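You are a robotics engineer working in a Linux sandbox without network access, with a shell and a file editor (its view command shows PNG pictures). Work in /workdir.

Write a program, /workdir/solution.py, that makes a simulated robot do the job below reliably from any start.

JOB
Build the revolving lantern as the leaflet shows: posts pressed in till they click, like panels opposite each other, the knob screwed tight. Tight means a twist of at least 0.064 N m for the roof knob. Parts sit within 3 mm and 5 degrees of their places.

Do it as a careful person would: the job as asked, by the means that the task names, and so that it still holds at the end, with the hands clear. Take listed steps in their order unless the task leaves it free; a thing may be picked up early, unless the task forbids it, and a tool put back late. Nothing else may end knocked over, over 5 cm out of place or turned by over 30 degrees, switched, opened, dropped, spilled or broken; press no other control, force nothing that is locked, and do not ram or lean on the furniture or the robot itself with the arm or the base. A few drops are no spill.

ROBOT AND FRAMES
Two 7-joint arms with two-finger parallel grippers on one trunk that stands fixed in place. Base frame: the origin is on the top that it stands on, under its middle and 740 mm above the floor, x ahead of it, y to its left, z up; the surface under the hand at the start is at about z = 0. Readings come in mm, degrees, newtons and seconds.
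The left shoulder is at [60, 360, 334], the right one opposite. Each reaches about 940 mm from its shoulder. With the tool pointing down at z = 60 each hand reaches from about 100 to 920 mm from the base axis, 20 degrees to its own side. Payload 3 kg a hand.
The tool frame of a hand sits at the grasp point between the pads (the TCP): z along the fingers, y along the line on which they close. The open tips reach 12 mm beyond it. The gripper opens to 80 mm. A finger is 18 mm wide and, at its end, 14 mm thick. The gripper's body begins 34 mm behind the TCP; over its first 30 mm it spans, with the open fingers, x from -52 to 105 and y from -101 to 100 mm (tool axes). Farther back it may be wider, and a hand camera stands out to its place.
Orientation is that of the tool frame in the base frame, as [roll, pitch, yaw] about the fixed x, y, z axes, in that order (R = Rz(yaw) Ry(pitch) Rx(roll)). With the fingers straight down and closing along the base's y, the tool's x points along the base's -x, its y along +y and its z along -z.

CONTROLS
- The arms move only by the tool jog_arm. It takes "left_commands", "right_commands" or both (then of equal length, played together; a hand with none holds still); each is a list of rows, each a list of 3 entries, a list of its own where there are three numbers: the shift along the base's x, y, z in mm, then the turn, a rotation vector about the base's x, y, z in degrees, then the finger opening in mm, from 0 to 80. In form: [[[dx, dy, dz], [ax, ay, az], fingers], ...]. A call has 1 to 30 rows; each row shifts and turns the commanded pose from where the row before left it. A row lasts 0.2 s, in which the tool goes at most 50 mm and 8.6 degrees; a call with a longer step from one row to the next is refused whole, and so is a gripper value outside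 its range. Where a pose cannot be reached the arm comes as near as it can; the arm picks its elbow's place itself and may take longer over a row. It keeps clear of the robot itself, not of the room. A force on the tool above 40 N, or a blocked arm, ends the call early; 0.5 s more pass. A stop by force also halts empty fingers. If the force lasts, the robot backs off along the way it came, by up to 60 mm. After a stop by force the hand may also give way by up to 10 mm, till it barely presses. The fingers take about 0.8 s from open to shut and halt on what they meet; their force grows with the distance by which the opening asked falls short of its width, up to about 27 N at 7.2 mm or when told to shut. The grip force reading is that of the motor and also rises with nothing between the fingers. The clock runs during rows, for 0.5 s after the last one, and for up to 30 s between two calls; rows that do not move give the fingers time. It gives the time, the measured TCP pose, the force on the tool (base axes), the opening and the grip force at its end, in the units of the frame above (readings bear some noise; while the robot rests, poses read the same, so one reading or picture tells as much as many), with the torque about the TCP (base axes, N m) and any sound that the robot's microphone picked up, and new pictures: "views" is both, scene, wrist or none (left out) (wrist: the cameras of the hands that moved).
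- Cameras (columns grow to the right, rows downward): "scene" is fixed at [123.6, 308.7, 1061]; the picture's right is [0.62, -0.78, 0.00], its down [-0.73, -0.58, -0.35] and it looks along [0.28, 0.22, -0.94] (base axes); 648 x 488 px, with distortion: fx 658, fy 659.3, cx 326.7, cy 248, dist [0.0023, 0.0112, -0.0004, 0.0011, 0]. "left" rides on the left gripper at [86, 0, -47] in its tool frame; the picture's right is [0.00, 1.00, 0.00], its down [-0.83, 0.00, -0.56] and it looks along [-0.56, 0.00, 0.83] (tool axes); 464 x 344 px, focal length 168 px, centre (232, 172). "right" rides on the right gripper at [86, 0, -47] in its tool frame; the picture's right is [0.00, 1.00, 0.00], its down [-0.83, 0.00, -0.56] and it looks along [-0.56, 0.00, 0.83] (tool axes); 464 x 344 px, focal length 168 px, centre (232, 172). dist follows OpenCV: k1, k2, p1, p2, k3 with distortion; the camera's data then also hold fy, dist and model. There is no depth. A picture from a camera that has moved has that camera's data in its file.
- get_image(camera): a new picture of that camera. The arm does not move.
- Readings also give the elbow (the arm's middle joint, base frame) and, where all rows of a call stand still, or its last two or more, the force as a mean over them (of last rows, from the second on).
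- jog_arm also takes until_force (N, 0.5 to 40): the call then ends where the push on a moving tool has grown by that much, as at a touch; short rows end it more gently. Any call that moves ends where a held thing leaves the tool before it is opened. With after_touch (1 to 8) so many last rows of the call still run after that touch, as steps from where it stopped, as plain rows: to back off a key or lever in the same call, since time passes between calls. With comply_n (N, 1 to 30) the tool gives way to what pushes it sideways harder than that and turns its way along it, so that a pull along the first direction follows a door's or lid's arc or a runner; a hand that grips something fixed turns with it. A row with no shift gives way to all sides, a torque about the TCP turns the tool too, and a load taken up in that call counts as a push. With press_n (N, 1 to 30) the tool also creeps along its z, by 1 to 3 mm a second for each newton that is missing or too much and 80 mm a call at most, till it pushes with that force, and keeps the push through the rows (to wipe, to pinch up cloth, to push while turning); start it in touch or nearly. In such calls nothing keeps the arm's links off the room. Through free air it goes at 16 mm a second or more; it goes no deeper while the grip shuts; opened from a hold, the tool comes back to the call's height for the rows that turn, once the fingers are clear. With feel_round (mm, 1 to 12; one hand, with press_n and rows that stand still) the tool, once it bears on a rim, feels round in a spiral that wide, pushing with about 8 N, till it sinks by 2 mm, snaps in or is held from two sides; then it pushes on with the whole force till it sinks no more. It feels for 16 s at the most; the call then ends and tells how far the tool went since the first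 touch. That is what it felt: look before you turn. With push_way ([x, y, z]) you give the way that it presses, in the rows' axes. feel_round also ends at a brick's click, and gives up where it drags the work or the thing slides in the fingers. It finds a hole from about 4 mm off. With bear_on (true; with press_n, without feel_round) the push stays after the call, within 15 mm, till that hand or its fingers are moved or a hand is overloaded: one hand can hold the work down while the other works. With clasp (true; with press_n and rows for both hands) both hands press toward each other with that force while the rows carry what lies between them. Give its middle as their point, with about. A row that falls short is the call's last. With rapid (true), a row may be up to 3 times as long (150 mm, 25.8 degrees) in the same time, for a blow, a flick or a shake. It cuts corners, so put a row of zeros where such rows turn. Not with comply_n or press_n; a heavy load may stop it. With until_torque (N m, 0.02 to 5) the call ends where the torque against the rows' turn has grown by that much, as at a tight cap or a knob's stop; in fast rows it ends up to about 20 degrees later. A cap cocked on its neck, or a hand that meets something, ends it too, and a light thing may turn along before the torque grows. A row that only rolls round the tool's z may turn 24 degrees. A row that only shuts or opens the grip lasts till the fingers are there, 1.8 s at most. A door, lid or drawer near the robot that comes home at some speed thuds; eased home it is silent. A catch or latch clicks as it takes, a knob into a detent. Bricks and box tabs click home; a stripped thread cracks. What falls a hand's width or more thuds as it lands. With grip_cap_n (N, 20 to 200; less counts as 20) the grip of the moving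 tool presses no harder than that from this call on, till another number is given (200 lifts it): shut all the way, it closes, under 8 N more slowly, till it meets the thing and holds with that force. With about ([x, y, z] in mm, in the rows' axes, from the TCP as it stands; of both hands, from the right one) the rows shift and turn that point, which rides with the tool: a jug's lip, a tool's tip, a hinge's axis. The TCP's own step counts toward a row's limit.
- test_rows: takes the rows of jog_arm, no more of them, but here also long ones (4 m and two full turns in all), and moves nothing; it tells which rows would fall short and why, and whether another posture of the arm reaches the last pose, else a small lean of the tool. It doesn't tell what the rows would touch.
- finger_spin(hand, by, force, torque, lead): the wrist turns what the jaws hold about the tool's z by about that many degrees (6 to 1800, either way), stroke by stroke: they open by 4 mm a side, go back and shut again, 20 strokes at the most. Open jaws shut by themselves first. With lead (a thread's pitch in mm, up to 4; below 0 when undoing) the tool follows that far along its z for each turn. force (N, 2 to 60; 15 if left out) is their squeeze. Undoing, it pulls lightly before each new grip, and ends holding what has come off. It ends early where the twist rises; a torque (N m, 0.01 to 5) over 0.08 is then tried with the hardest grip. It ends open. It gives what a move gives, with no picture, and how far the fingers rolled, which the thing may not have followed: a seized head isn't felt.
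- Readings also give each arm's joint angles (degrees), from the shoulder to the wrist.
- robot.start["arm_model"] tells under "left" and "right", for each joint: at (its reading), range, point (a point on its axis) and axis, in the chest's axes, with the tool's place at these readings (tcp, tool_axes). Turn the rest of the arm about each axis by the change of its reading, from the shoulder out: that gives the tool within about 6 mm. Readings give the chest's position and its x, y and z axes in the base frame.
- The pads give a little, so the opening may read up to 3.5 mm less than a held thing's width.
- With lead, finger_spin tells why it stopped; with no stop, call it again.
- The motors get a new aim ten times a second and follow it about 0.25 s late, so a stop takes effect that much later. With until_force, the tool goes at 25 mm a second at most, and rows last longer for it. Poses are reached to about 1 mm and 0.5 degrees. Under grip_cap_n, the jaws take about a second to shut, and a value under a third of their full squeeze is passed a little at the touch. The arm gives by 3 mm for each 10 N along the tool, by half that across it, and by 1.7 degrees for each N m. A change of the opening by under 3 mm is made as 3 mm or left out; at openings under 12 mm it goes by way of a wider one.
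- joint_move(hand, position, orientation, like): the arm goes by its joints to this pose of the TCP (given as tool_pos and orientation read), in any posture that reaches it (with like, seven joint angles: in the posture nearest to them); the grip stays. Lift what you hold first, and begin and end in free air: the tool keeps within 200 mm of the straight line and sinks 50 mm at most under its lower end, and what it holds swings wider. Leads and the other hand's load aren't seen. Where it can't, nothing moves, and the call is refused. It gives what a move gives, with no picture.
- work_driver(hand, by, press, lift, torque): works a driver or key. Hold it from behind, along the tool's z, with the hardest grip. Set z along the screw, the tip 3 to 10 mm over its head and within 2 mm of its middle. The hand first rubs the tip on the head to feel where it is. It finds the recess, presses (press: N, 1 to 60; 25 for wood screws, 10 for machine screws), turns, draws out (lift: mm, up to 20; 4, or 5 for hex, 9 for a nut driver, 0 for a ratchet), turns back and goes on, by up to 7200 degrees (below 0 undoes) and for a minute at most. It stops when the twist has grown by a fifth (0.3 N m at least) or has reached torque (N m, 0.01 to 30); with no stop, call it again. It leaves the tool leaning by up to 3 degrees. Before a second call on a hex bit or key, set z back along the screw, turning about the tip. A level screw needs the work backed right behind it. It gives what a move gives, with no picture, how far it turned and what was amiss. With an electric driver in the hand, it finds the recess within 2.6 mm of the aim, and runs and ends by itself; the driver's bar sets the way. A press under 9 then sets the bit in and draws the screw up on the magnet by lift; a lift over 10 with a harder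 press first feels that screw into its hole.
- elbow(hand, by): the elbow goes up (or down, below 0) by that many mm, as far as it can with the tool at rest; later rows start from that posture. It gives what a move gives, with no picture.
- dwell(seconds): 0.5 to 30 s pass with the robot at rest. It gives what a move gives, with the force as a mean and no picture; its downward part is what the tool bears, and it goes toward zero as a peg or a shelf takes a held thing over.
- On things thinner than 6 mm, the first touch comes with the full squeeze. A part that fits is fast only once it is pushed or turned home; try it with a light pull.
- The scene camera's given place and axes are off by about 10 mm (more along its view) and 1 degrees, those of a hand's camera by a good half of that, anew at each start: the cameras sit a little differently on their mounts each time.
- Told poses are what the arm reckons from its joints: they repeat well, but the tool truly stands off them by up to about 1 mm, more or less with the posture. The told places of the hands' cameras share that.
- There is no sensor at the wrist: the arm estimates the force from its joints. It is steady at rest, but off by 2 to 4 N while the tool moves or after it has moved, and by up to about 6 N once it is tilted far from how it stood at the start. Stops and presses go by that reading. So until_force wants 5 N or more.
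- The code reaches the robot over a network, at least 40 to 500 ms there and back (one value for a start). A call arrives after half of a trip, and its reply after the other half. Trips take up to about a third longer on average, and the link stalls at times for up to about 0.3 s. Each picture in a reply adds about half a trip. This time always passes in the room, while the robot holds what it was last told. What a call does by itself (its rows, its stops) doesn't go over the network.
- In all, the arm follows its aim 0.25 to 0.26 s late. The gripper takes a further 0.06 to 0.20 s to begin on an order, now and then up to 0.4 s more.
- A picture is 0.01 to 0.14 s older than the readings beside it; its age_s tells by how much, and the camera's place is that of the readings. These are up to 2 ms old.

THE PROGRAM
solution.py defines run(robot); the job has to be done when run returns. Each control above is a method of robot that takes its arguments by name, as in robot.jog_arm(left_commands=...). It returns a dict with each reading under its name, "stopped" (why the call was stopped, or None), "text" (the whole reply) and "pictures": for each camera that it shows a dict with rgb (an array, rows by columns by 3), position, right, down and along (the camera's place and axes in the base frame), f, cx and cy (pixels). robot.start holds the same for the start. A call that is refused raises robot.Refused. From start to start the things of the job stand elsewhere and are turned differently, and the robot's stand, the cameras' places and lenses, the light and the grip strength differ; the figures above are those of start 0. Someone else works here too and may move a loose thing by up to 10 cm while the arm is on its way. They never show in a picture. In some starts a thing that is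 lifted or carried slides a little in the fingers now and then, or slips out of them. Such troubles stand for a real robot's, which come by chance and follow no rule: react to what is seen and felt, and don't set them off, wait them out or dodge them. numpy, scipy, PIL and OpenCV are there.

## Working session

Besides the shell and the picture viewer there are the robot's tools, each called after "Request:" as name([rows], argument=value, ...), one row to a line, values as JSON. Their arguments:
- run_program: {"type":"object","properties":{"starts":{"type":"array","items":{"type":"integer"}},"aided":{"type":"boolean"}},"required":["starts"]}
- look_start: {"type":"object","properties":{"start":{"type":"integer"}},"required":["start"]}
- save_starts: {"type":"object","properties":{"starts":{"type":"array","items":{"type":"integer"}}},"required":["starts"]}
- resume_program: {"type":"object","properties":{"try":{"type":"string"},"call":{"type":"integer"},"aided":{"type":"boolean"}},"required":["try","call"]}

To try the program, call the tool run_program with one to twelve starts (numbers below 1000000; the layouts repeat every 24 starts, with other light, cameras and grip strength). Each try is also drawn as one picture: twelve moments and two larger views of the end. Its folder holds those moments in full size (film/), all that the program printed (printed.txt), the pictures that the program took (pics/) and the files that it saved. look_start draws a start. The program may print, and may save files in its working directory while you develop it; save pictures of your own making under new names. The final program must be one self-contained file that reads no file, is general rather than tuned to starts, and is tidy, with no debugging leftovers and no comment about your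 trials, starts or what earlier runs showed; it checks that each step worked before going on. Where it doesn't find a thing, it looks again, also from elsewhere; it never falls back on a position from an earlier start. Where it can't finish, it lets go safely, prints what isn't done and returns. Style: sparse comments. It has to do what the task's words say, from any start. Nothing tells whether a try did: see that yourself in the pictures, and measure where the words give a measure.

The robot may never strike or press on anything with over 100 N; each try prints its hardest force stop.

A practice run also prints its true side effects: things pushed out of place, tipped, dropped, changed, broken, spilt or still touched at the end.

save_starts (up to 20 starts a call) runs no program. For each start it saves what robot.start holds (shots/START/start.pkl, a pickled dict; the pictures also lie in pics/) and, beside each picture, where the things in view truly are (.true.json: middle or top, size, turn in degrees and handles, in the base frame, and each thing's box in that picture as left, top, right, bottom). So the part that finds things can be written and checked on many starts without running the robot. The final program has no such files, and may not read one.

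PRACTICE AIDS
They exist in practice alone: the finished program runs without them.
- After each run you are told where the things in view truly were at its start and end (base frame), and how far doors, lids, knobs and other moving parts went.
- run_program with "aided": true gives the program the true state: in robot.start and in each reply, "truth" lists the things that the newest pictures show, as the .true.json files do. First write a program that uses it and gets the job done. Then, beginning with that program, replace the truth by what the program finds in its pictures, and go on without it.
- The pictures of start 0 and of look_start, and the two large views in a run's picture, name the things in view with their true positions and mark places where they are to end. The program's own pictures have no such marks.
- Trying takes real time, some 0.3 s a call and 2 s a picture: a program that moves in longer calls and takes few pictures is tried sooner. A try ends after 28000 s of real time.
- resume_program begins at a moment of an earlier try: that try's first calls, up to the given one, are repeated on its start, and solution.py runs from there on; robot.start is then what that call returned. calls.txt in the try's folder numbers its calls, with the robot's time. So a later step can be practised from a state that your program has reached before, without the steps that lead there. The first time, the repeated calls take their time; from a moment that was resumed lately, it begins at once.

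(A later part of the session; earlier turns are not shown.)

```bash
cd /workdir && cat src/d_arm.py src/e_space.py
```

```text
# ---------------------------------------------------------------- arms

MOUNT = np.array([86.0, 0.0, -47.0])
MOUNT_AXES = turn((0, -34.24, 0)) @ turn((0, 0, 90))
HAND_CORNERS = np.array([(x, y, z) for z in (-42, -85) for x, y in
                         ((110, 0), (-54, 0), (22, 102), (22, -102), (-22, 102), (-22, -102))])


class Failed(Exception):
    pass


class Setback(Failed):
    """Something went wrong that another try may mend."""


class Blocked(Setback):
    pass


class Lost(Setback):
    def __init__(self, thing, how):
        super().__init__("the %s %s" % (thing.kind, how))
        self.thing = thing


class Arm:
    def __init__(self, robot, hand):
        self.robot, self.hand, self.reading = robot, hand, robot.start
        model = robot.start["arm_model"][hand]
        self.axes = unit(model["axis"])
        self.points = np.array(model["point"]) + robot.start["chest position"]
        self.rest = np.array(model["at"])
        self.limits = np.array(model["range"])
        axes = Rotation.from_matrix(np.transpose(model["tool_axes"])).as_matrix()
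        self.rest_tool = pose(np.add(model["tcp"], robot.start["chest position"]), axes)
        self.shoulder = self.points[0]
        self.sense = np.sign(self.axes[0, 2])
        self.opening = 80.0
        self.refusal = None
        self.lens = np.zeros(6)

    @property
    def tool(self):
        angles = self.reading[self.hand + "_orientation"]
        return pose(self.reading[self.hand + "_tool_pos"], Rotation.from_euler("xyz", angles, degrees=True).as_matrix())

    @property
    def gap(self):
        return self.reading[self.hand + "_finger_gap"]

    @property
    def force(self):
        return np.array(self.reading[self.hand + "_wrist_force"])

    @property
    def joints(self):
        return np.array(self.reading[self.hand + "_joint angles"])

    @property
    def heard(self):
        return any(word in line for line in self.reading["text"].split("\n") if line.startswith("heard")
                   for word in ("snap", "click"))

    def chain(self, joints):
        """Tool poses and each joint's axis and point, for many sets of joint angles."""
        frames = np.tile(np.eye(4), (len(joints), 1, 1))
        axes, points = [], []
        for axis, point, angle in zip(self.axes, self.points, np.radians(joints - self.rest).T):
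            axes.append(frames[:, :3, :3] @ axis)
            points.append(frames[:, :3, :3] @ point + frames[:, :3, 3])
            link = np.tile(np.eye(4), (len(joints), 1, 1))
            link[:, :3, :3] = Rotation.from_rotvec(angle[:, None] * axis).as_matrix()
            link[:, :3, 3] = point - link[:, :3, :3] @ point
            frames = frames @ link
        return frames @ self.rest_tool, np.stack(axes, 1), np.stack(points, 1)

    def bearing(self, position):
        offset = np.asarray(position)[..., :2] - self.shoulder[:2]
        return np.degrees(np.arctan2(offset[..., 1], offset[..., 0])), np.linalg.norm(offset, axis=-1)

    def solve(self, tools):
        """Elbow-up joint angles for many tool poses, and how far each falls short."""
        tools = np.asarray(tools)
        heading = self.bearing(tools[:, :3, 3] - 200 * tools[:, :3, 2])[0]
        yaw = np.degrees(np.arctan2(-tools[:, 0, 1], tools[:, 1, 1]))
        joints = np.tile([0.0, 15.0, 0.0, 115.0, 0.0, 50.0, 0.0], (len(tools), 1))
        joints[:, 0] = self.sense * heading
        joints[:, 6] = wrap(self.sense * (heading - yaw) + 45) - 45
        for _ in range(30):
            reached, axes, points = self.chain(joints)
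            twist = Rotation.from_matrix(tools[:, :3, :3] @ reached[:, :3, :3].transpose(0, 2, 1)).as_rotvec()
            error = np.hstack([(tools - reached)[:, :3, 3], 300 * twist])
            slopes = np.concatenate([np.cross(axes, reached[:, None, :3, 3] - points), 300 * axes], 2)
            slopes[:, 2] = 0
            step = np.linalg.solve(slopes @ slopes.transpose(0, 2, 1) + 150 * np.eye(7), slopes @ error[..., None])[..., 0]
            joints += np.degrees(step) / np.maximum(1, np.abs(step).max(1, keepdims=True) / 0.3)
            joints[:, 3] = np.clip(joints[:, 3], 30, 200)
        return joints, np.linalg.norm(error, axis=1)

    def strain(self, tools):
        """Zero for an easy pose; grows near the arm's limits and the robot's body, and is 20 or more beyond them."""
        tools = np.asarray(tools)
        joints, short = self.solve(tools)
        low = (np.array([-140, -180, -1, 50, -80, -10, -145]) - joints) / np.array([15, 20, 1, 16, 50, 18, 43])
        high = (joints - np.array([140, 75, 1, 159, 80, 150, 55])) / np.array([15, 20, 1, 12, 50, 18, 43])
        high[:, 3] = np.minimum(high[:, 3], 1.24)
        over = np.maximum(np.maximum(low, high), 0)
        wrist = tools[:, :3, 3] - 210 * tools[:, :3, 2]
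        corners = HAND_CORNERS @ tools[:, :3, :3].transpose(0, 2, 1) + tools[:, None, :3, 3]
        near = [(350 - np.linalg.norm(wrist - self.shoulder, axis=1)) / 72,
                (np.where(corners[..., 2] < 160, 106, 85) - self.bearing(corners)[1]).max(1) / 18]
        column = self.shoulder[:2] * (1, -1)
        near.append((210 - np.linalg.norm(wrist[:, :2] - column, axis=1)) / 26)
        near.append((130 - np.linalg.norm(corners[..., :2] - column, axis=2).min(1)) / 20)
        near.append((85 - np.linalg.norm(corners[..., :2], axis=2).min(1)) / 30)
        near.append((170 - np.linalg.norm(wrist[:, :2], axis=1)) / 40)
        over = np.column_stack([over, np.maximum(np.transpose(near), 0)])
        beyond = (over[:, :-4] > 1.25).any(1) | (over > 2.2).any(1)
        return (over ** 2).sum(1) * 2.5 + 20 * beyond + np.minimum(short / 2, 50) * (short > 2)

    def rows(self, tools, start=None, step=45.0, swing=8.0):
        rows, last = [], self.tool if start is None else start
        for tool in tools:
            shift, twist, count = stride(last, tool, step, swing)
            rows += [[shift.tolist(), twist.tolist(), float(self.opening)]] * count
            last = tool
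        return rows

    def rest_rows(self, count):
        return [[[0.0] * 3, [0.0] * 3, float(self.opening)]] * count

    def call(self, name, **arguments):
        self.reading = getattr(self.robot, name)(**arguments)
        return self.reading

    def jog(self, rows, look=False, **options):
        """Plays the rows; true if all of them ran without a stop."""
        for first in range(0, len(rows), 30):
            if look and first + 30 >= len(rows):
                options["views"] = "wrist"
            self.call("jog_arm", **{self.hand + "_commands": rows[first:first + 30]}, **options)
            if self.reading["stopped"] or "out of reach" in self.reading["text"]:
                return False
        return True

    def go(self, *tools, step=45.0, swing=8.0, rest=0, look=False, **options):
        return self.jog(self.rows(tools, None, step, swing) + self.rest_rows(rest + look), look, **options)

    def grip(self, opening, **options):
        self.opening = float(np.clip(opening, 0, 80))
        return self.jog(self.rest_rows(2), **options)

    def view(self):
        picture = self.reading.get("pictures", {}).get(self.hand)
        if picture is None:
            picture = self.robot.get_image(camera=self.hand)["pictures"][self.hand]
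        view = View(picture, self.hand, self.tool, self.gap)
        view.told = pose(apply(self.tool, MOUNT), view.told[:3, :3])
        view.camera = view.told @ nudge(self.lens)
        return view

    def arc(self, start, goal, height, reach):
        """Poses from over the start to over the goal: round the shoulder, within `reach` and without winding the wrist up."""
        (a0, r0), (a1, r1) = self.bearing(start[:3, 3]), self.bearing(goal[:3, 3])
        yaws, leans = [], []
        for tool, angle in ((start, a0), (goal, a1)):
            yaw = np.degrees(np.arctan2(-tool[0, 1], tool[1, 1]))
            yaws.append(angle - self.sense * (wrap(self.sense * (angle - yaw) + 45) - 45))
            leans.append(turn_of(downward(yaw).T @ tool[:3, :3]))
        z0, z1 = max(start[2, 3], height), max(goal[2, 3], height)
        count = int(max(1, np.ceil(abs(a1 - a0) / 20), np.ceil(abs(yaws[1] - yaws[0]) / 40)))
        tools = []
        for t in np.linspace(0, 1, count + 1):
            angle, radius = np.radians(a0 + t * (a1 - a0)), r0 + t * (r1 - r0)
            radius += (np.clip(radius, 380, reach) - radius) * min(1, 2.5 * min(t, 1 - t)) * min(1, abs(a1 - a0) / 40)
            x, y = self.shoulder[:2] + radius * np.array([np.cos(angle), np.sin(angle)])
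            axes = downward(yaws[0] + t * (yaws[1] - yaws[0])) @ turn(leans[0] + t * (leans[1] - leans[0]))
            tools.append(pose((x, y, z0 + t * (z1 - z0)), axes))
        return tools

    def reaches(self, tools):
        try:
            reply = self.robot.test_rows(**{self.hand + "_commands": self.rows(tools, None, 2000, 170)})
        except self.robot.Refused:
            return False
        self.refusal = reply["text"][:200]
        return "every row is in reach" in reply["text"]

    def swing(self, tool):
        angles = Rotation.from_matrix(tool[:3, :3]).as_euler("xyz", degrees=True)
        try:
            self.call("joint_move", hand=self.hand, position=tool[:3, 3].tolist(), orientation=angles.tolist(),
                      like=self.solve([tool])[0][0].tolist())
        except self.robot.Refused:
            raise Blocked("the %s hand has no way to %s" % (self.hand, tool[:3, 3].round()))

    def elbows(self):
        """Where the elbow is, and where it would be in the plain posture."""
        return self.chain(np.vstack([self.joints, self.solve([self.tool])[0]]))[2][:, 3]

    def swivel(self):
        return float(np.linalg.norm(np.subtract(*self.elbows())))

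    def raise_elbow(self):
        now, plain = self.elbows()
        if np.linalg.norm(plain - now) > 70 and plain[2] > now[2] + 3:
            self.call("elbow", hand=self.hand, by=float(plain[2] - now[2]))


# ---------------------------------------------------------------- free space

CELL = 4.0
NOTHING = np.zeros((0, 3))
GRID = np.stack(np.meshgrid(np.arange(-120, 800, CELL), np.arange(-480, 1000, CELL), indexing="ij"), -1)


def lift(points, z):
    return np.concatenate([points, np.full(points.shape[:-1] + (1,), float(z))], -1)


def cells(points):
    index = np.round((points[..., :2] - GRID[0, 0]) / CELL).astype(int)
    return np.clip(index[..., 0], 0, GRID.shape[0] - 1), np.clip(index[..., 1], 0, GRID.shape[1] - 1)


def disc(radius):
    size = 2 * int(round(radius / CELL)) + 1
    return cv2.getStructuringElement(cv2.MORPH_ELLIPSE, (size, size))


def box_points(low, high, pitch=7.0):
    axes = [np.linspace(a, b, int(np.ceil((b - a) / pitch)) + 1) for a, b in zip(low, high)]
    points = np.stack(np.meshgrid(*axes), -1).reshape(-1, 3)
    return points[(np.isclose(points, low) | np.isclose(points, high)).any(1)]


HAND_BODY = np.vstack([box_points((-23, -103, -100), (23, 103, -33), 9), box_points((-54, -18, -88), (-24, 18, -40)),
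                       box_points((72, -15, -88), (111, 15, -44)), box_points((24, -5, -100), (76, 5, -70), 10),
                       box_points((-30, -104, -160), (30, -40, -104), 15),
                       [turn((0, 0, yaw)) @ (min(30 - z / 7, 52), 0, z) for yaw in range(0, 360, 15) for z in range(-220, -100, 13)]])


def finger_points(gap):
    one = np.vstack([box_points((-9, gap / 2, -12), (9, gap / 2 + 16, 12)),
                     box_points((-10, gap / 2 + 8, -33), (10, gap / 2 + 27, -24))])
    return np.vstack([one, one * (1, -1, 1)])


def hand_points(tools, gap, carried=NOTHING):
    tools = np.asarray(tools)
    return np.vstack([HAND_BODY, finger_points(gap), carried]) @ tools[:, :3, :3].transpose(0, 2, 1) + tools[:, None, :3, 3]


def least_height(tilt):
    """How low the tool can go over the table at that tilt."""
    z = hand_points([pose(rotation=downward(0, tilt))], 0)[0, :, 2]
    return max(5 - z[:len(HAND_BODY)].min(), 1 - z.min())


def height_map(things):
    heights = np.zeros(GRID.shape[:2], np.float32)
    for shape, frame in things:
        (i0, i1), (j0, j1) = cells(frame[:3, 3] + np.array([[-150], [150]]))
        local = apply(inverse(frame), lift(GRID[i0:i1, j0:j1], 0))
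        for normals, offsets in shape.solids:
            rate = normals @ frame[2, :3]
            room = offsets + 0.5 * CELL * np.sqrt(np.maximum(1 - rate ** 2, 0)) - local @ normals.T
            cross = room / np.where(np.abs(rate) < 1e-6, 1e-6, rate)
            top = np.where(rate > -1e-6, cross, 1e4).min(-1)
            foot = np.where(rate > -1e-6, -1e4, cross).max(-1)
            heights[i0:i1, j0:j1] = np.maximum(heights[i0:i1, j0:j1], np.where(top > foot, top, 0))
    return heights


class Space:
    """Tells how near a hand comes to what stands on the table."""

    MARGINS = ((0, 60.0), (4, 5.0), (8, 1.5), (16, 0.6), (28, 0.25))

    def __init__(self, heights, clutter):
        self.levels = [cv2.dilate(heights, disc(margin)) for margin, _ in self.MARGINS]
        self.clutter = [cv2.dilate(clutter, disc(margin)) for margin in (0, 16)]

    def headroom(self, route, gap, carried):
        """The height to which the route has to be raised to pass over everything."""
        tools = route[:1]
        for a, b in zip(route, route[1:]):
            shift, twist, count = stride(a, b, 20, 10)
            tools += [swayed(a, k * np.append(shift, twist)) for k in range(1, count + 1)]
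        world = hand_points(tools, gap, carried)
        short = (np.maximum(self.levels[3], self.clutter[1])[cells(world)] + 14 - world[..., 2]).max(1)
        return np.where(short > 0, np.array(tools)[:, 2, 3] + short, 0).max()

    def cost(self, arm, tools, gap, carried=NOTHING):
        world = hand_points(tools, gap, carried)
        wrist = arm.chain(arm.solve(tools)[0])[2][:, 5]
        ball = 68 * unit(box_points((-1, -1, -1), (1, 1, 0), 0.4))
        world = np.concatenate([wrist[:, None] + ball, world], 1)
        body = np.arange(world.shape[1]) < len(ball) + len(HAND_BODY)
        where, z = cells(world), world[..., 2]
        cost = sum(np.minimum((z < heights[where]).sum(1) / 4.0, 1.0) * price for heights, price in zip(self.clutter, (20, 4)))
        for (margin, price), heights in zip(self.MARGINS, self.levels):
            cost += price * (z < heights[where] + np.where(body, min(2 + margin / 2, 7), -4)).any(1)
        return cost + 60 * (z.min(1) < -1.5)
```

```bash
cd /workdir && cat src/f_find.py src/g_look.py
```

```text
# ---------------------------------------------------------------- finding things by their colours

WOOD, CRIMSON, JADE, PALE, GOLD, WALNUT, YELLOW, PAINT, FOREIGN = range(9)


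def ramp(values, zero, one):
    return np.clip((values - zero) / (one - zero), 0, 1)


def tints(view):
    """How well each pixel has each colour, judged against the table's wood."""
    log = np.log(cv2.GaussianBlur(view.rgb, (3, 3), 0.6) + 8)
    features = np.dstack([log[..., 0] - log[..., 1], log[..., 1] - log[..., 2], log.mean(2)])
    wood = np.array([0.16, 0.31, 4.9])
    for width in (1.5, 1.0, 1.0, 0.7):
        weight = np.exp(-0.5 * (((features - wood) / (0.06 * width, 0.08 * width, 0.3 * width)) ** 2).sum(2)) + 1e-12
        wood = np.tensordot(weight, features, 2) / weight.sum()
    red, warm, light = np.moveaxis(features - wood, 2, 0)
    crimson = ramp(red - 0.6 * np.maximum(warm, 0), 0.1, 0.24)
    yellow = ramp(warm - red, 0.3, 0.5)
    bare = ramp(np.hypot(red, warm), 0.11, 0.06) * ramp(light, -0.5, -0.35)
    return np.dstack([bare, crimson, ramp(red, -0.25, -0.42),
                      ramp(warm, -0.08, -0.16) * ramp(np.abs(red + 0.13), 0.16, 0.1) * ramp(light, -0.35, -0.05),
                      ramp(warm - np.abs(red - 0.08), 0.05, 0.2), ramp(np.hypot(red - 0.07, warm + 0.07), 0.17, 0.1) * ramp(light, -0.25, -0.42),
                      yellow, np.maximum(crimson, yellow), 1 - bare]).astype(np.float32)


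def circle(radius, z, count=12):
    return np.array([turn((0, 0, 360 * k / count)) @ (radius, 0, z) for k in range(count)])


def square(half, z):
    return np.array([turn((0, 0, yaw)) @ (half, t * half, z) for yaw in range(0, 360, 90) for t in (-0.7, -0.25, 0.25, 0.7)])


def lattice(xs, ys, zs):
    return np.array(list(itertools.product(xs, ys, zs)), float)


CONTENTS = {"rack": [("post", flat(x, 0, 6), None) for x in RACK_PITCH * np.arange(-1, 3)] + [("spindle", flat(-2 * RACK_PITCH, 0, 4), None)],
            "stand": [("panel", flat(0, y, 5), "red" if y < 0 else "yellow") for y in PANEL_PITCH * np.arange(-1.5, 2)]}

# Points of a resting thing with the colour they should show (or should not, where the weight is below 0).
MARKS = {
    "base": [(square(61, 22), CRIMSON, 1), (square(24, 22), CRIMSON, 1), (square(82, 11), CRIMSON, -1.2)],
    "frame": [(square(61, 11), CRIMSON, 1), (square(47, 11), CRIMSON, 1), (square(24, 3), CRIMSON, -1.5), (square(78, 5), CRIMSON, -1)],
    "roof": [(square(58, 18), JADE, 1), (square(30, 30), JADE, 1), (square(78, 15), JADE, -1.2)],
    "drum": [(circle(15, 53), CRIMSON, 1), (circle(36, 52), CRIMSON, -1), (circle(27, 30), PALE, 0.3), (circle(44, 0), WOOD, 0.7)],
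    "lamp": [(circle(12, 22), PALE, 1), (circle(29, 12), PALE, -1), (circle(32, 0), WOOD, 1)],
    "knob": [(circle(5, 13, 6), YELLOW, 1), (circle(30, 13), GOLD, -1), (circle(30, 0), WOOD, 0.5)],
    "rack": [(lattice([-104, -68, -22, 22, 68, 104], [-14, 14], [19]), WALNUT, 1), (lattice([-124, 124], [-12, 12], [0]), WOOD, 0.3)],
    "stand": [(lattice([-30, 30], [-70, -40, 0, 40, 70], [22]), WALNUT, 0.1), (lattice([-35, 0, 35], [-74, 74], [118]), PAINT, -0.7)],
    "post": [(lattice([0], [0], [35, 65, 95, 115]), GOLD, 0.38), (lattice([0], [-20, 20], [115]), GOLD, -0.13)],
    "spindle": [(lattice([0], [0], [28, 35, 86]), GOLD, 0.3), (lattice([0], [0], [121, 131]), GOLD, -0.2)],
    "panel": [(lattice([-42, 0, 42], [0], [101]), PAINT, 0.25), (lattice([-42, 42], [0], [10, 55]), PAINT, 0.15),
              (lattice([-60, 60], [0], [105]), PAINT, -0.18)],
    "red": [(lattice([-42, 42], [0], [99]), CRIMSON, 0.2)],
    "yellow": [(lattice([-42, 42], [0], [99]), YELLOW, 0.2)]}
YAWS = {"base": 90, "frame": 90, "roof": 90, "rack": 360, "stand": 360}


def rests(kind, lean, height, pitch):
    return [flat(yaw=yaw) @ pose((0, 0, height), turn((0, lean, 0))) @ flat(z=-MIDDLE[kind]) for yaw in range(0, 360, pitch)]


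# For things that have fallen over: their marks, the yaws to try these at, and the frames they may have there.
FALLEN = {
    "knob": (MARKS["knob"], [0], rests("knob", 92, 13, 30)),
    "lamp": (MARKS["lamp"], [0], rests("lamp", 90, 18, 24) + rests("lamp", 180, 10.6, 360)),
    "drum": ([(circle(14, 34), FOREIGN, 1), (circle(22, 36), PALE, 0.6), (circle(54, 0), WOOD, 0.5), (circle(50, 30), PALE, -0.6)],
             [0], rests("drum", 90, 28, 24) + rests("drum", 171, 30.5, 60) + rests("drum", 180, 30, 360)),
    "post": ([(lattice(range(-52, 53, 13), [0], [14]), GOLD, 1), (lattice(range(-48, 49, 24), [-24, 24], [9]), GOLD, -0.8),
              (lattice([-82, 82], [0], [9]), GOLD, -0.4)], range(0, 180, 5), rests("post", 90, 9, 180)),
    "spindle": ([(lattice(range(-45, 46, 6), [0], [6]), GOLD, 1), (lattice(range(-40, 41, 20), [-15, 15], [6]), GOLD, -0.8),
                 (lattice([-62, 62], [0], [6]), GOLD, -0.2)], range(0, 180, 3), rests("spindle", 91.7, 6.3, 180))}


def robot_shape(shoulders):
    shape = Shape()
    shape.cone(52, 0, 52, 600, count=0)
    for shoulder in shoulders:
        shape.cone(82, 0, 74, 420, count=0, at=shoulder[:2])
    return shape


class Survey:
    """Several views of the table, in which what is known already is covered up."""

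    def __init__(self, views, known=()):
        self.views, self.tints, self.known = views, [tints(view) for view in views], []
        self.ends, self.open = [], []
        for view in views:
            rows, columns = np.mgrid[1:view.rgb.shape[0] + 2:3, 1:view.rgb.shape[1] + 2:3]
            rays = lift((np.dstack([columns, rows]) - view.centre) / view.focal, 1) @ view.camera[:3, :3].T
            eye = view.camera[:3, 3]
            self.ends.append((eye + rays * eye[2] / np.maximum(-rays[..., 2:], 0.1)).reshape(-1, 3))
            self.open.append(~view.fingers.hides(view.tool, eye, self.ends[-1], 3).reshape(rows.shape))
        for shape, frame in known:
            self.cover(shape, frame)

    def cover(self, shape, frame):
        self.known.append((shape, frame))
        for view, ends, clear in zip(self.views, self.ends, self.open):
            clear &= ~shape.hides(frame, view.camera[:3, 3], ends, 3).reshape(clear.shape)

    def read(self, points, colours):
        """For each view, how well the points show the colours, and whether they can be seen at all."""
        for view, tint, clear in zip(self.views, self.tints, self.open):
            pixels = view.project(points)
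            column, row = np.moveaxis(np.clip(pixels + 0.5, 0, np.array(tint.shape[1::-1]) - 1).astype(int), -1, 0)
            seen = view.inside(pixels, 1) & clear[row // 3, column // 3]
            yield tint[row, column, colours] * seen, seen

    def shown(self, points, colours):
        values, seen = zip(*self.read(points, colours))
        return np.sum(values, 0) / (np.sum(seen, 0) + 0.25)

    def spot(self, marks, yaws, region, count=3):
        """The likeliest few frames for a thing with these marks, each with its score."""
        points = np.vstack([points for points, _, _ in marks])
        colours, weights = np.array([(colour, weight / len(points)) for points, colour, weight in marks for _ in points]).T
        colours, weights = colours.astype(int), weights / weights[weights > 0].sum()
        core, colour, _ = marks[0]
        reach = np.linalg.norm(core[:, :2], axis=1).min()
        near = np.zeros(region.shape, np.float32)
        near[region] = self.shown(lift(GRID[region], core[0, 2]), colour)
        every = 1 if reach < 20 else 2
        places = lift(GRID[::every, ::every][(region & (cv2.dilate(near, disc(reach)) > 0.45))[::every, ::every]], 0)
        if not len(places):
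            return []
        scores, turned = np.full(len(places), -1.0), np.zeros(len(places))
        for yaw in yaws:
            marked = points @ turn((0, 0, yaw)).T
            likely = np.flatnonzero(self.shown(places[:, None] + marked[:len(core):3], colour).mean(1) > 0.3)
            score = self.shown(places[likely, None] + marked, colours) @ weights
            better = score > scores[likely]
            scores[likely[better]], turned[likely[better]] = score[better], yaw
        found = []
        while len(found) < count and scores.max() > 0.2:
            k = scores.argmax()
            found.append((scores[k], flat(*places[k], turned[k])))
            scores[np.linalg.norm(places - places[k], axis=1) < 18] = -1
        return found

    def candidates(self, marks, yaws, region, least):
        """The best few spots, each with its score, the views that show it and what may hide it."""
        found = self.spot(marks, yaws, region)
        return [(score, frame, [view for view in self.views if view.inside(view.project(frame[:3, 3]), 8)],
                 [(shape, where) for shape, where in self.known if apart(where, frame) < 300 or not where[:3, 3].any()])
                for score, frame in found if score >= max(least, found[0][0] - 0.15)]

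    def standing(self, kind, region, contents):
        marks = [(apply(thing.slot, points), colour, weight) for thing in contents
                 for points, colour, weight in MARKS[thing.kind] + MARKS.get(thing.colour, [])] + MARKS[kind]
        parts = [(SHAPES[kind], np.eye(4))] + [(thing.shape, thing.slot) for thing in contents]
        return [(score, *refine_group(parts, frame @ flat(yaw=yaw), views, others, (5, 5, 0.01, 0.01, 0.01, 5)))
                for score, frame, views, others in self.candidates(marks, range(0, YAWS.get(kind, 1), 6), region, 0.42)
                for yaw in ((0, -3.5, 3.5) if kind in CONTENTS else (0,))]

    def toppled(self, kind, region):
        marks, yaws, frames = FALLEN[kind]
        parts, pivot, results = [(SHAPES[kind], np.eye(4))], (0, 0, MIDDLE[kind]), []
        for score, frame, views, others in self.candidates(marks, yaws, region, 0.3):
            fits = [refine_group(parts, frame @ rest, views, others, (6, 6, 0.1, 0.05, 0.05, 12), pivot, (7, 4, 2, 2))
                    for rest in frames]
            fits.sort(key=lambda entry: -entry[0])
            if fits[0][0] < FAIR[kind] + 0.08:
                propped = [refine_group(parts, start, views, others, (6, 6, 6, 12, 12, 12), pivot, (7, 5, 3, 2, 2))
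                           for _, start in fits[:3]]
                fits += [(share - 0.06, fitted) for share, fitted in propped]
            results += [(score, *entry) for entry in fits]
        return results

    def locate(self, kind, region, contents=(), least=0.0, fallen=False):
        """The frame of the best match for that kind of thing, with the things it holds, or None."""
        results = [(score, share + 0.06 * fallen, frame) for score, share, frame in self.standing(kind, region, contents)
                   ] if kind not in SLIM else []
        if fallen:
            results += self.toppled(kind, region)
        results = sorted((entry for entry in results if entry[1] >= least), key=lambda entry: -0.5 * entry[0] - entry[1])
        self.last = [(r[0], r[1], lean_of(r[2])) for r in results]
        if results and kind == "lamp" and fallen and not self.hole_shows(results[0][2]):
            return results[0][2] @ pose((0, 0, 21.6), turn((180, 0, 0)))
        return results[0][2] if results else None

    def hole_shows(self, lamp):
        """Whether the lamp's dark hole is at the end where this frame has it."""
        vote = 0.0
        for view, (z, sign) in itertools.product(self.views, ((21.6, 1), (0, -1))):
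            facing = sign * unit(view.camera[:3, 3] - apply(lamp, (0, 0, z))) @ lamp[:3, 2]
            middle, round_it = (view.sample(view.project(apply(lamp, circle(radius, z)))[None])[0].mean(1) for radius in (2, 9))
            vote += sign * max(facing - 0.17, 0) * (np.clip(1 - middle.min() / (np.median(round_it) + 1), 0, 0.45) - 0.2)
        return vote >= 0

    def yellowness(self, panel, others):
        points, total = apply(panel, lattice(range(-42, 43, 12), [0], [80, 92, 104])), []
        for view, tint in zip(self.views, self.tints):
            pixels = view.project(points)
            seen = view.inside(pixels) & ~np.any([shape.hides(frame, view.camera[:3, 3], points, 2) for shape, frame in others], 0)
            total += list(view.sample(pixels[None], tint[..., YELLOW] - tint[..., CRIMSON])[0, seen])
        return np.mean(total) if total else 0.0

    def wooden(self, points):
        return np.max([value for value, _ in self.read(points, WOOD)], 0) > 0.6

    def table(self):
        bare = cv2.morphologyEx(self.wooden(lift(GRID, 0)).astype(np.uint8), cv2.MORPH_OPEN, disc(8))
        _, labels, stats, _ = cv2.connectedComponentsWithStats(cv2.dilate(bare, disc(16)))
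        table = np.zeros_like(bare)
        if bare.any():
            main = (labels == 1 + stats[1:, cv2.CC_STAT_AREA].argmax()) & (bare > 0)
            cv2.fillConvexPoly(table, cv2.convexHull(np.argwhere(main)[:, ::-1].astype(np.int32)), 1)
        return table

    def clutter(self, table):
        """How high the things on the table that are not covered up can be; a leaflet slopes back from its foot."""
        floor = lift(GRID, 0)
        bare = cv2.morphologyEx(self.wooden(floor).astype(np.uint8), cv2.MORPH_OPEN, disc(8)) > 0
        seen = np.any([seen for _, seen in self.read(floor, WOOD)], 0)
        kit = cv2.dilate(height_map(self.known), disc(28)) > 0
        taken = cv2.morphologyEx((seen & ~bare & ~kit) * cv2.erode(table, disc(16)), cv2.MORPH_OPEN, disc(8)) > 0
        levels = np.arange(10, 280, 10)
        clear = np.array([self.wooden(lift(GRID[taken], z)) for z in levels])
        heights = np.zeros(taken.shape, np.float32)
        heights[taken] = np.where(clear.any(0), levels[clear.argmax(0)], levels[-1])
        heights = cv2.dilate(heights, disc(4)) * taken
        leaflet = cv2.blur((self.shown(floor, PALE) - 0.3) * taken, (15, 15)) > 0
        depth = np.cumsum(taken, 0)
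        depth -= np.maximum.accumulate(depth * ~taken, 0)
        return np.where(leaflet, np.minimum(heights, 1.9 * CELL * depth), heights).astype(np.float32)


# ---------------------------------------------------------------- looking around

# Hand, bearing and distance from its shoulder of the looks over the table; those after the fifth are spares.
OVERLOOKS = (("right", 45, 430), ("right", 72, 560), ("left", -38, 420), ("left", 15, 400), ("left", 62, 400),
             ("left", 35, 520), ("left", -10, 540), ("left", -60, 540), ("left", -75, 380), ("right", 20, 430))


class Finder(Handler):
    def overlook(self, hand, bearing, radius):
        arm = self.arms[HANDS.index(hand)]
        self.use(arm)
        arm.opening = 0.0
        self.travel(arm, self.polar(arm, bearing, radius, 310, -28), 310, look=True)
        return arm.view()

    def look_at(self, arm, target, sides, distances, tilt):
        """Views of the target from about those sides and distances, as far as the arm gets there."""
        space, views = self.space(), []
        options = list(itertools.product((0, -20, 20, -40, 40), (0, -12, -24, 12, -36), distances))
        for side in sides:
            tools = []
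            for offset, tip, distance in options:
                axes = downward(arm.bearing(target)[0] + arm.sense * (side + offset), tip)
                tools.append(pose(target - axes @ (distance * MOUNT_AXES[:, 2] + MOUNT), axes))
            price = self.rate(arm, tools, arm.opening, space, 300)[0][0]
            price += np.abs(np.subtract(options, (0, tilt, distances[0]))) @ (1 / 40, 1 / 30, 1 / 50)
            for k in np.argsort(price)[:25]:
                height = max(240, min(arm.tool[2, 3], 300))
                if price[k] < 20 and self.way(arm, tools[k], height, onward=[moved(tools[k], 100 * UP)]):
                    self.travel(arm, tools[k], height, look=True)
                    views.append(arm.view())
                    break
        return views

    def calibrate(self, arm):
        """Finds how the hand camera sits on its mount, from three close looks at the base, and gives those."""
        base = self.base
        self.use(arm)
        for _ in range(3):
            arm.opening = 80.0
            views = self.look_at(arm, apply(base.frame, (0, 0, BASE_TOP)), (-80, 30, 140), (165, 200, 240), -6)
            others = self.around(base.place, base)

            def layout(x):
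                frame = swayed(base.frame, np.array([x[6], x[7], 0, 0, 0, x[8]]))
                return [(view, view.told @ nudge(x[:6]), base.shape, frame, others) for view in views]

            x, share, _ = fit(layout, (8, 8, 8, 1, 1, 1, 8, 8, 4), (20, 14, 10, 6, 4, 2, 2))
            self.note("lens", arm.hand, x, share, entries=layout(x))
            if share > 0.7 and len(views) > 1:
                arm.lens, base.frame = x[:6], layout(x)[0][3]
                return views
            self.find(base, 0)
        raise Failed("the %s camera could not be set by the base" % arm.hand)

    def take_stock(self, views):
        """Finds all parts and the room between them; false if one is missing."""
        survey, things = Survey(views, [self.body]), []
        table = survey.table()
        for kind in ("base", "frame", "roof", "rack", "stand", "drum", "lamp", "knob"):
            thing = Thing(kind)
            contents = [Thing(part, None, colour, thing, slot) for part, slot, colour in CONTENTS.get(kind, [])]
            thing.frame = survey.locate(kind, table > 0, contents, fallen=kind == "knob")
            self.note("stock", kind, np.round(survey.last[:2], 2).tolist())
            if thing.frame is None:
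                return False
            for part in contents:
                part.frame = thing.frame @ part.slot
            if kind == "stand":
                contents.sort(key=lambda panel: survey.yellowness(panel.frame, [(t.shape, t.frame) for t in contents if t is not panel]))
                for panel, colour in zip(contents, ("red", "red", "yellow", "yellow")):
                    panel.colour = colour
            for part in [thing] + contents:
                survey.cover(part.shape, part.frame)
                things.append(part)
        self.things, self.base, self.table, self.clutter = things, things[0], table > 0, survey.clutter(table)
        return True

    def survey(self):
        for arm in self.arms:
            arm.opening = 0.0
            arm.go(moved(arm.tool, max(360 - arm.tool[2, 3], 1) * UP))
        self.active, views = self.arms[0], []
        for spot in OVERLOOKS:
            views.append(self.overlook(*spot))
            if len(views) >= 5 and self.take_stock(views):
                break
        else:
            raise Failed("not all parts of the kit are to be seen")
        for arm in sorted(self.arms, key=lambda arm: arm is not self.active):
            self.calibrate(arm)
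        for view in views:
            view.camera = view.told @ nudge(self.arms[HANDS.index(view.hand)].lens)
        base = self.base.frame
        self.note("survey", entries=[(v, v.camera, self.base.shape, self.base.frame, []) for v in views])
        self.take_stock(views)
        self.base.frame = base

    def search_holder(self, thing, views, region, least):
        """Finds the rack or stand again, and gives the thing's frame if it is in its slot."""
        holder = thing.holder
        contents = [t for t in self.things if t.holder is holder and t is not thing]
        survey = Survey(views, self.around(thing.place, thing, holder, *contents, radius=2000))
        frame = survey.locate(holder.kind, region, contents, 0.3)
        self.note("search", holder.kind, np.round(survey.last[:3], 2).tolist(), None if frame is None else frame[:3, 3])
        if frame is not None and (contents or apart(frame, holder.frame) < 20):
            half = flat(yaw=180 * (abs(wrap(yaw_of(frame) - yaw_of(holder.frame))) > 90))
            holder.frame = frame @ half if apart(frame, holder.frame) < 20 else frame
            for part in contents:
                part.frame = holder.frame @ part.slot
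        share, frame = self.refit(thing, views, frame=holder.frame @ thing.slot)
        return frame if share > least else None

    def search_lantern(self, views):
        """Finds the half-built lantern by its edges, near where it stood."""
        home, fits = self.base.frame, []
        for shift in sorted(lattice(range(-100, 101, 20), range(-100, 101, 20), [0]), key=np.linalg.norm)[:97]:
            self.place_lantern(moved(home, shift))
            fits.append(self.refit_lantern(views, 8.0, (12, 8, 4, 2)))
            if fits[-1][0] > 0.75:
                break
        share, frame = max(fits, key=lambda entry: entry[0])
        self.place_lantern(frame if share > 0.55 else home)
        return share > 0.55

    def search(self, thing, views, region, least):
        """Sets the thing's frame if the views show it in the region."""
        if thing is self.base and any(t.seat is not None for t in self.things) and self.search_lantern(views):
            return True
        frame = None
        if thing.place[2] > 3 and not thing.fallen:
            share, frame = self.refit(thing, views)
            frame = frame if share > FAIR[thing.kind] else None
        if frame is None and thing.holder:
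            frame = self.search_holder(thing, views, region, max(least, 0.5))
        if frame is None and thing.kind != "panel":
            unknown = [thing] + [t for t in self.things if thing is self.base and t.seat is not None]
            survey = Survey(views, self.around(thing.place, *unknown, radius=2000))
            frame = survey.locate(thing.kind, region, least=least, fallen=thing.kind in FALLEN)
            self.note("search", thing.kind, np.round(survey.last[:4], 2).tolist(), None if frame is None else frame[:3, 3],
                      entries=[(v, v.camera, thing.shape, thing.frame if frame is None else frame, survey.known) for v in views])
        if frame is None:
            return False
        if thing is self.base:
            self.place_lantern(frame @ flat(yaw=90 * round(wrap(yaw_of(thing.frame) - yaw_of(frame)) / 90)))
        else:
            thing.frame = frame
        return True

    def search_near(self, thing, least):
        target, views = apply(thing.frame, (0, 0, MIDDLE.get(thing.kind, 0))) * (1, 1, 0) + 20 * UP, []
        for arm in sorted(self.arms, key=lambda arm: arm is not self.active):
            if len(views) < 2:
                self.use(arm)
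                arm.opening = 80.0
                views += self.look_at(arm, target, (-70, 30, 130), (235, 280, 330), -6 if thing.kind == "lamp" else -18)
        near = np.linalg.norm(GRID - target[:2], axis=2) < 220
        return bool(views) and self.search(thing, views, self.table & near, least)

    def find(self, thing, least=0.55):
        """Looks for a thing that has got away: round its last place, and then all over the table."""
        if self.search_near(thing, least):
            return
        views = [self.overlook(*spot) for spot in OVERLOOKS[:5]]
        if not (self.search(thing, views, self.table, 0.0) and self.search_near(thing, least)):
            raise Failed("the %s is not to be found" % thing.kind)
```

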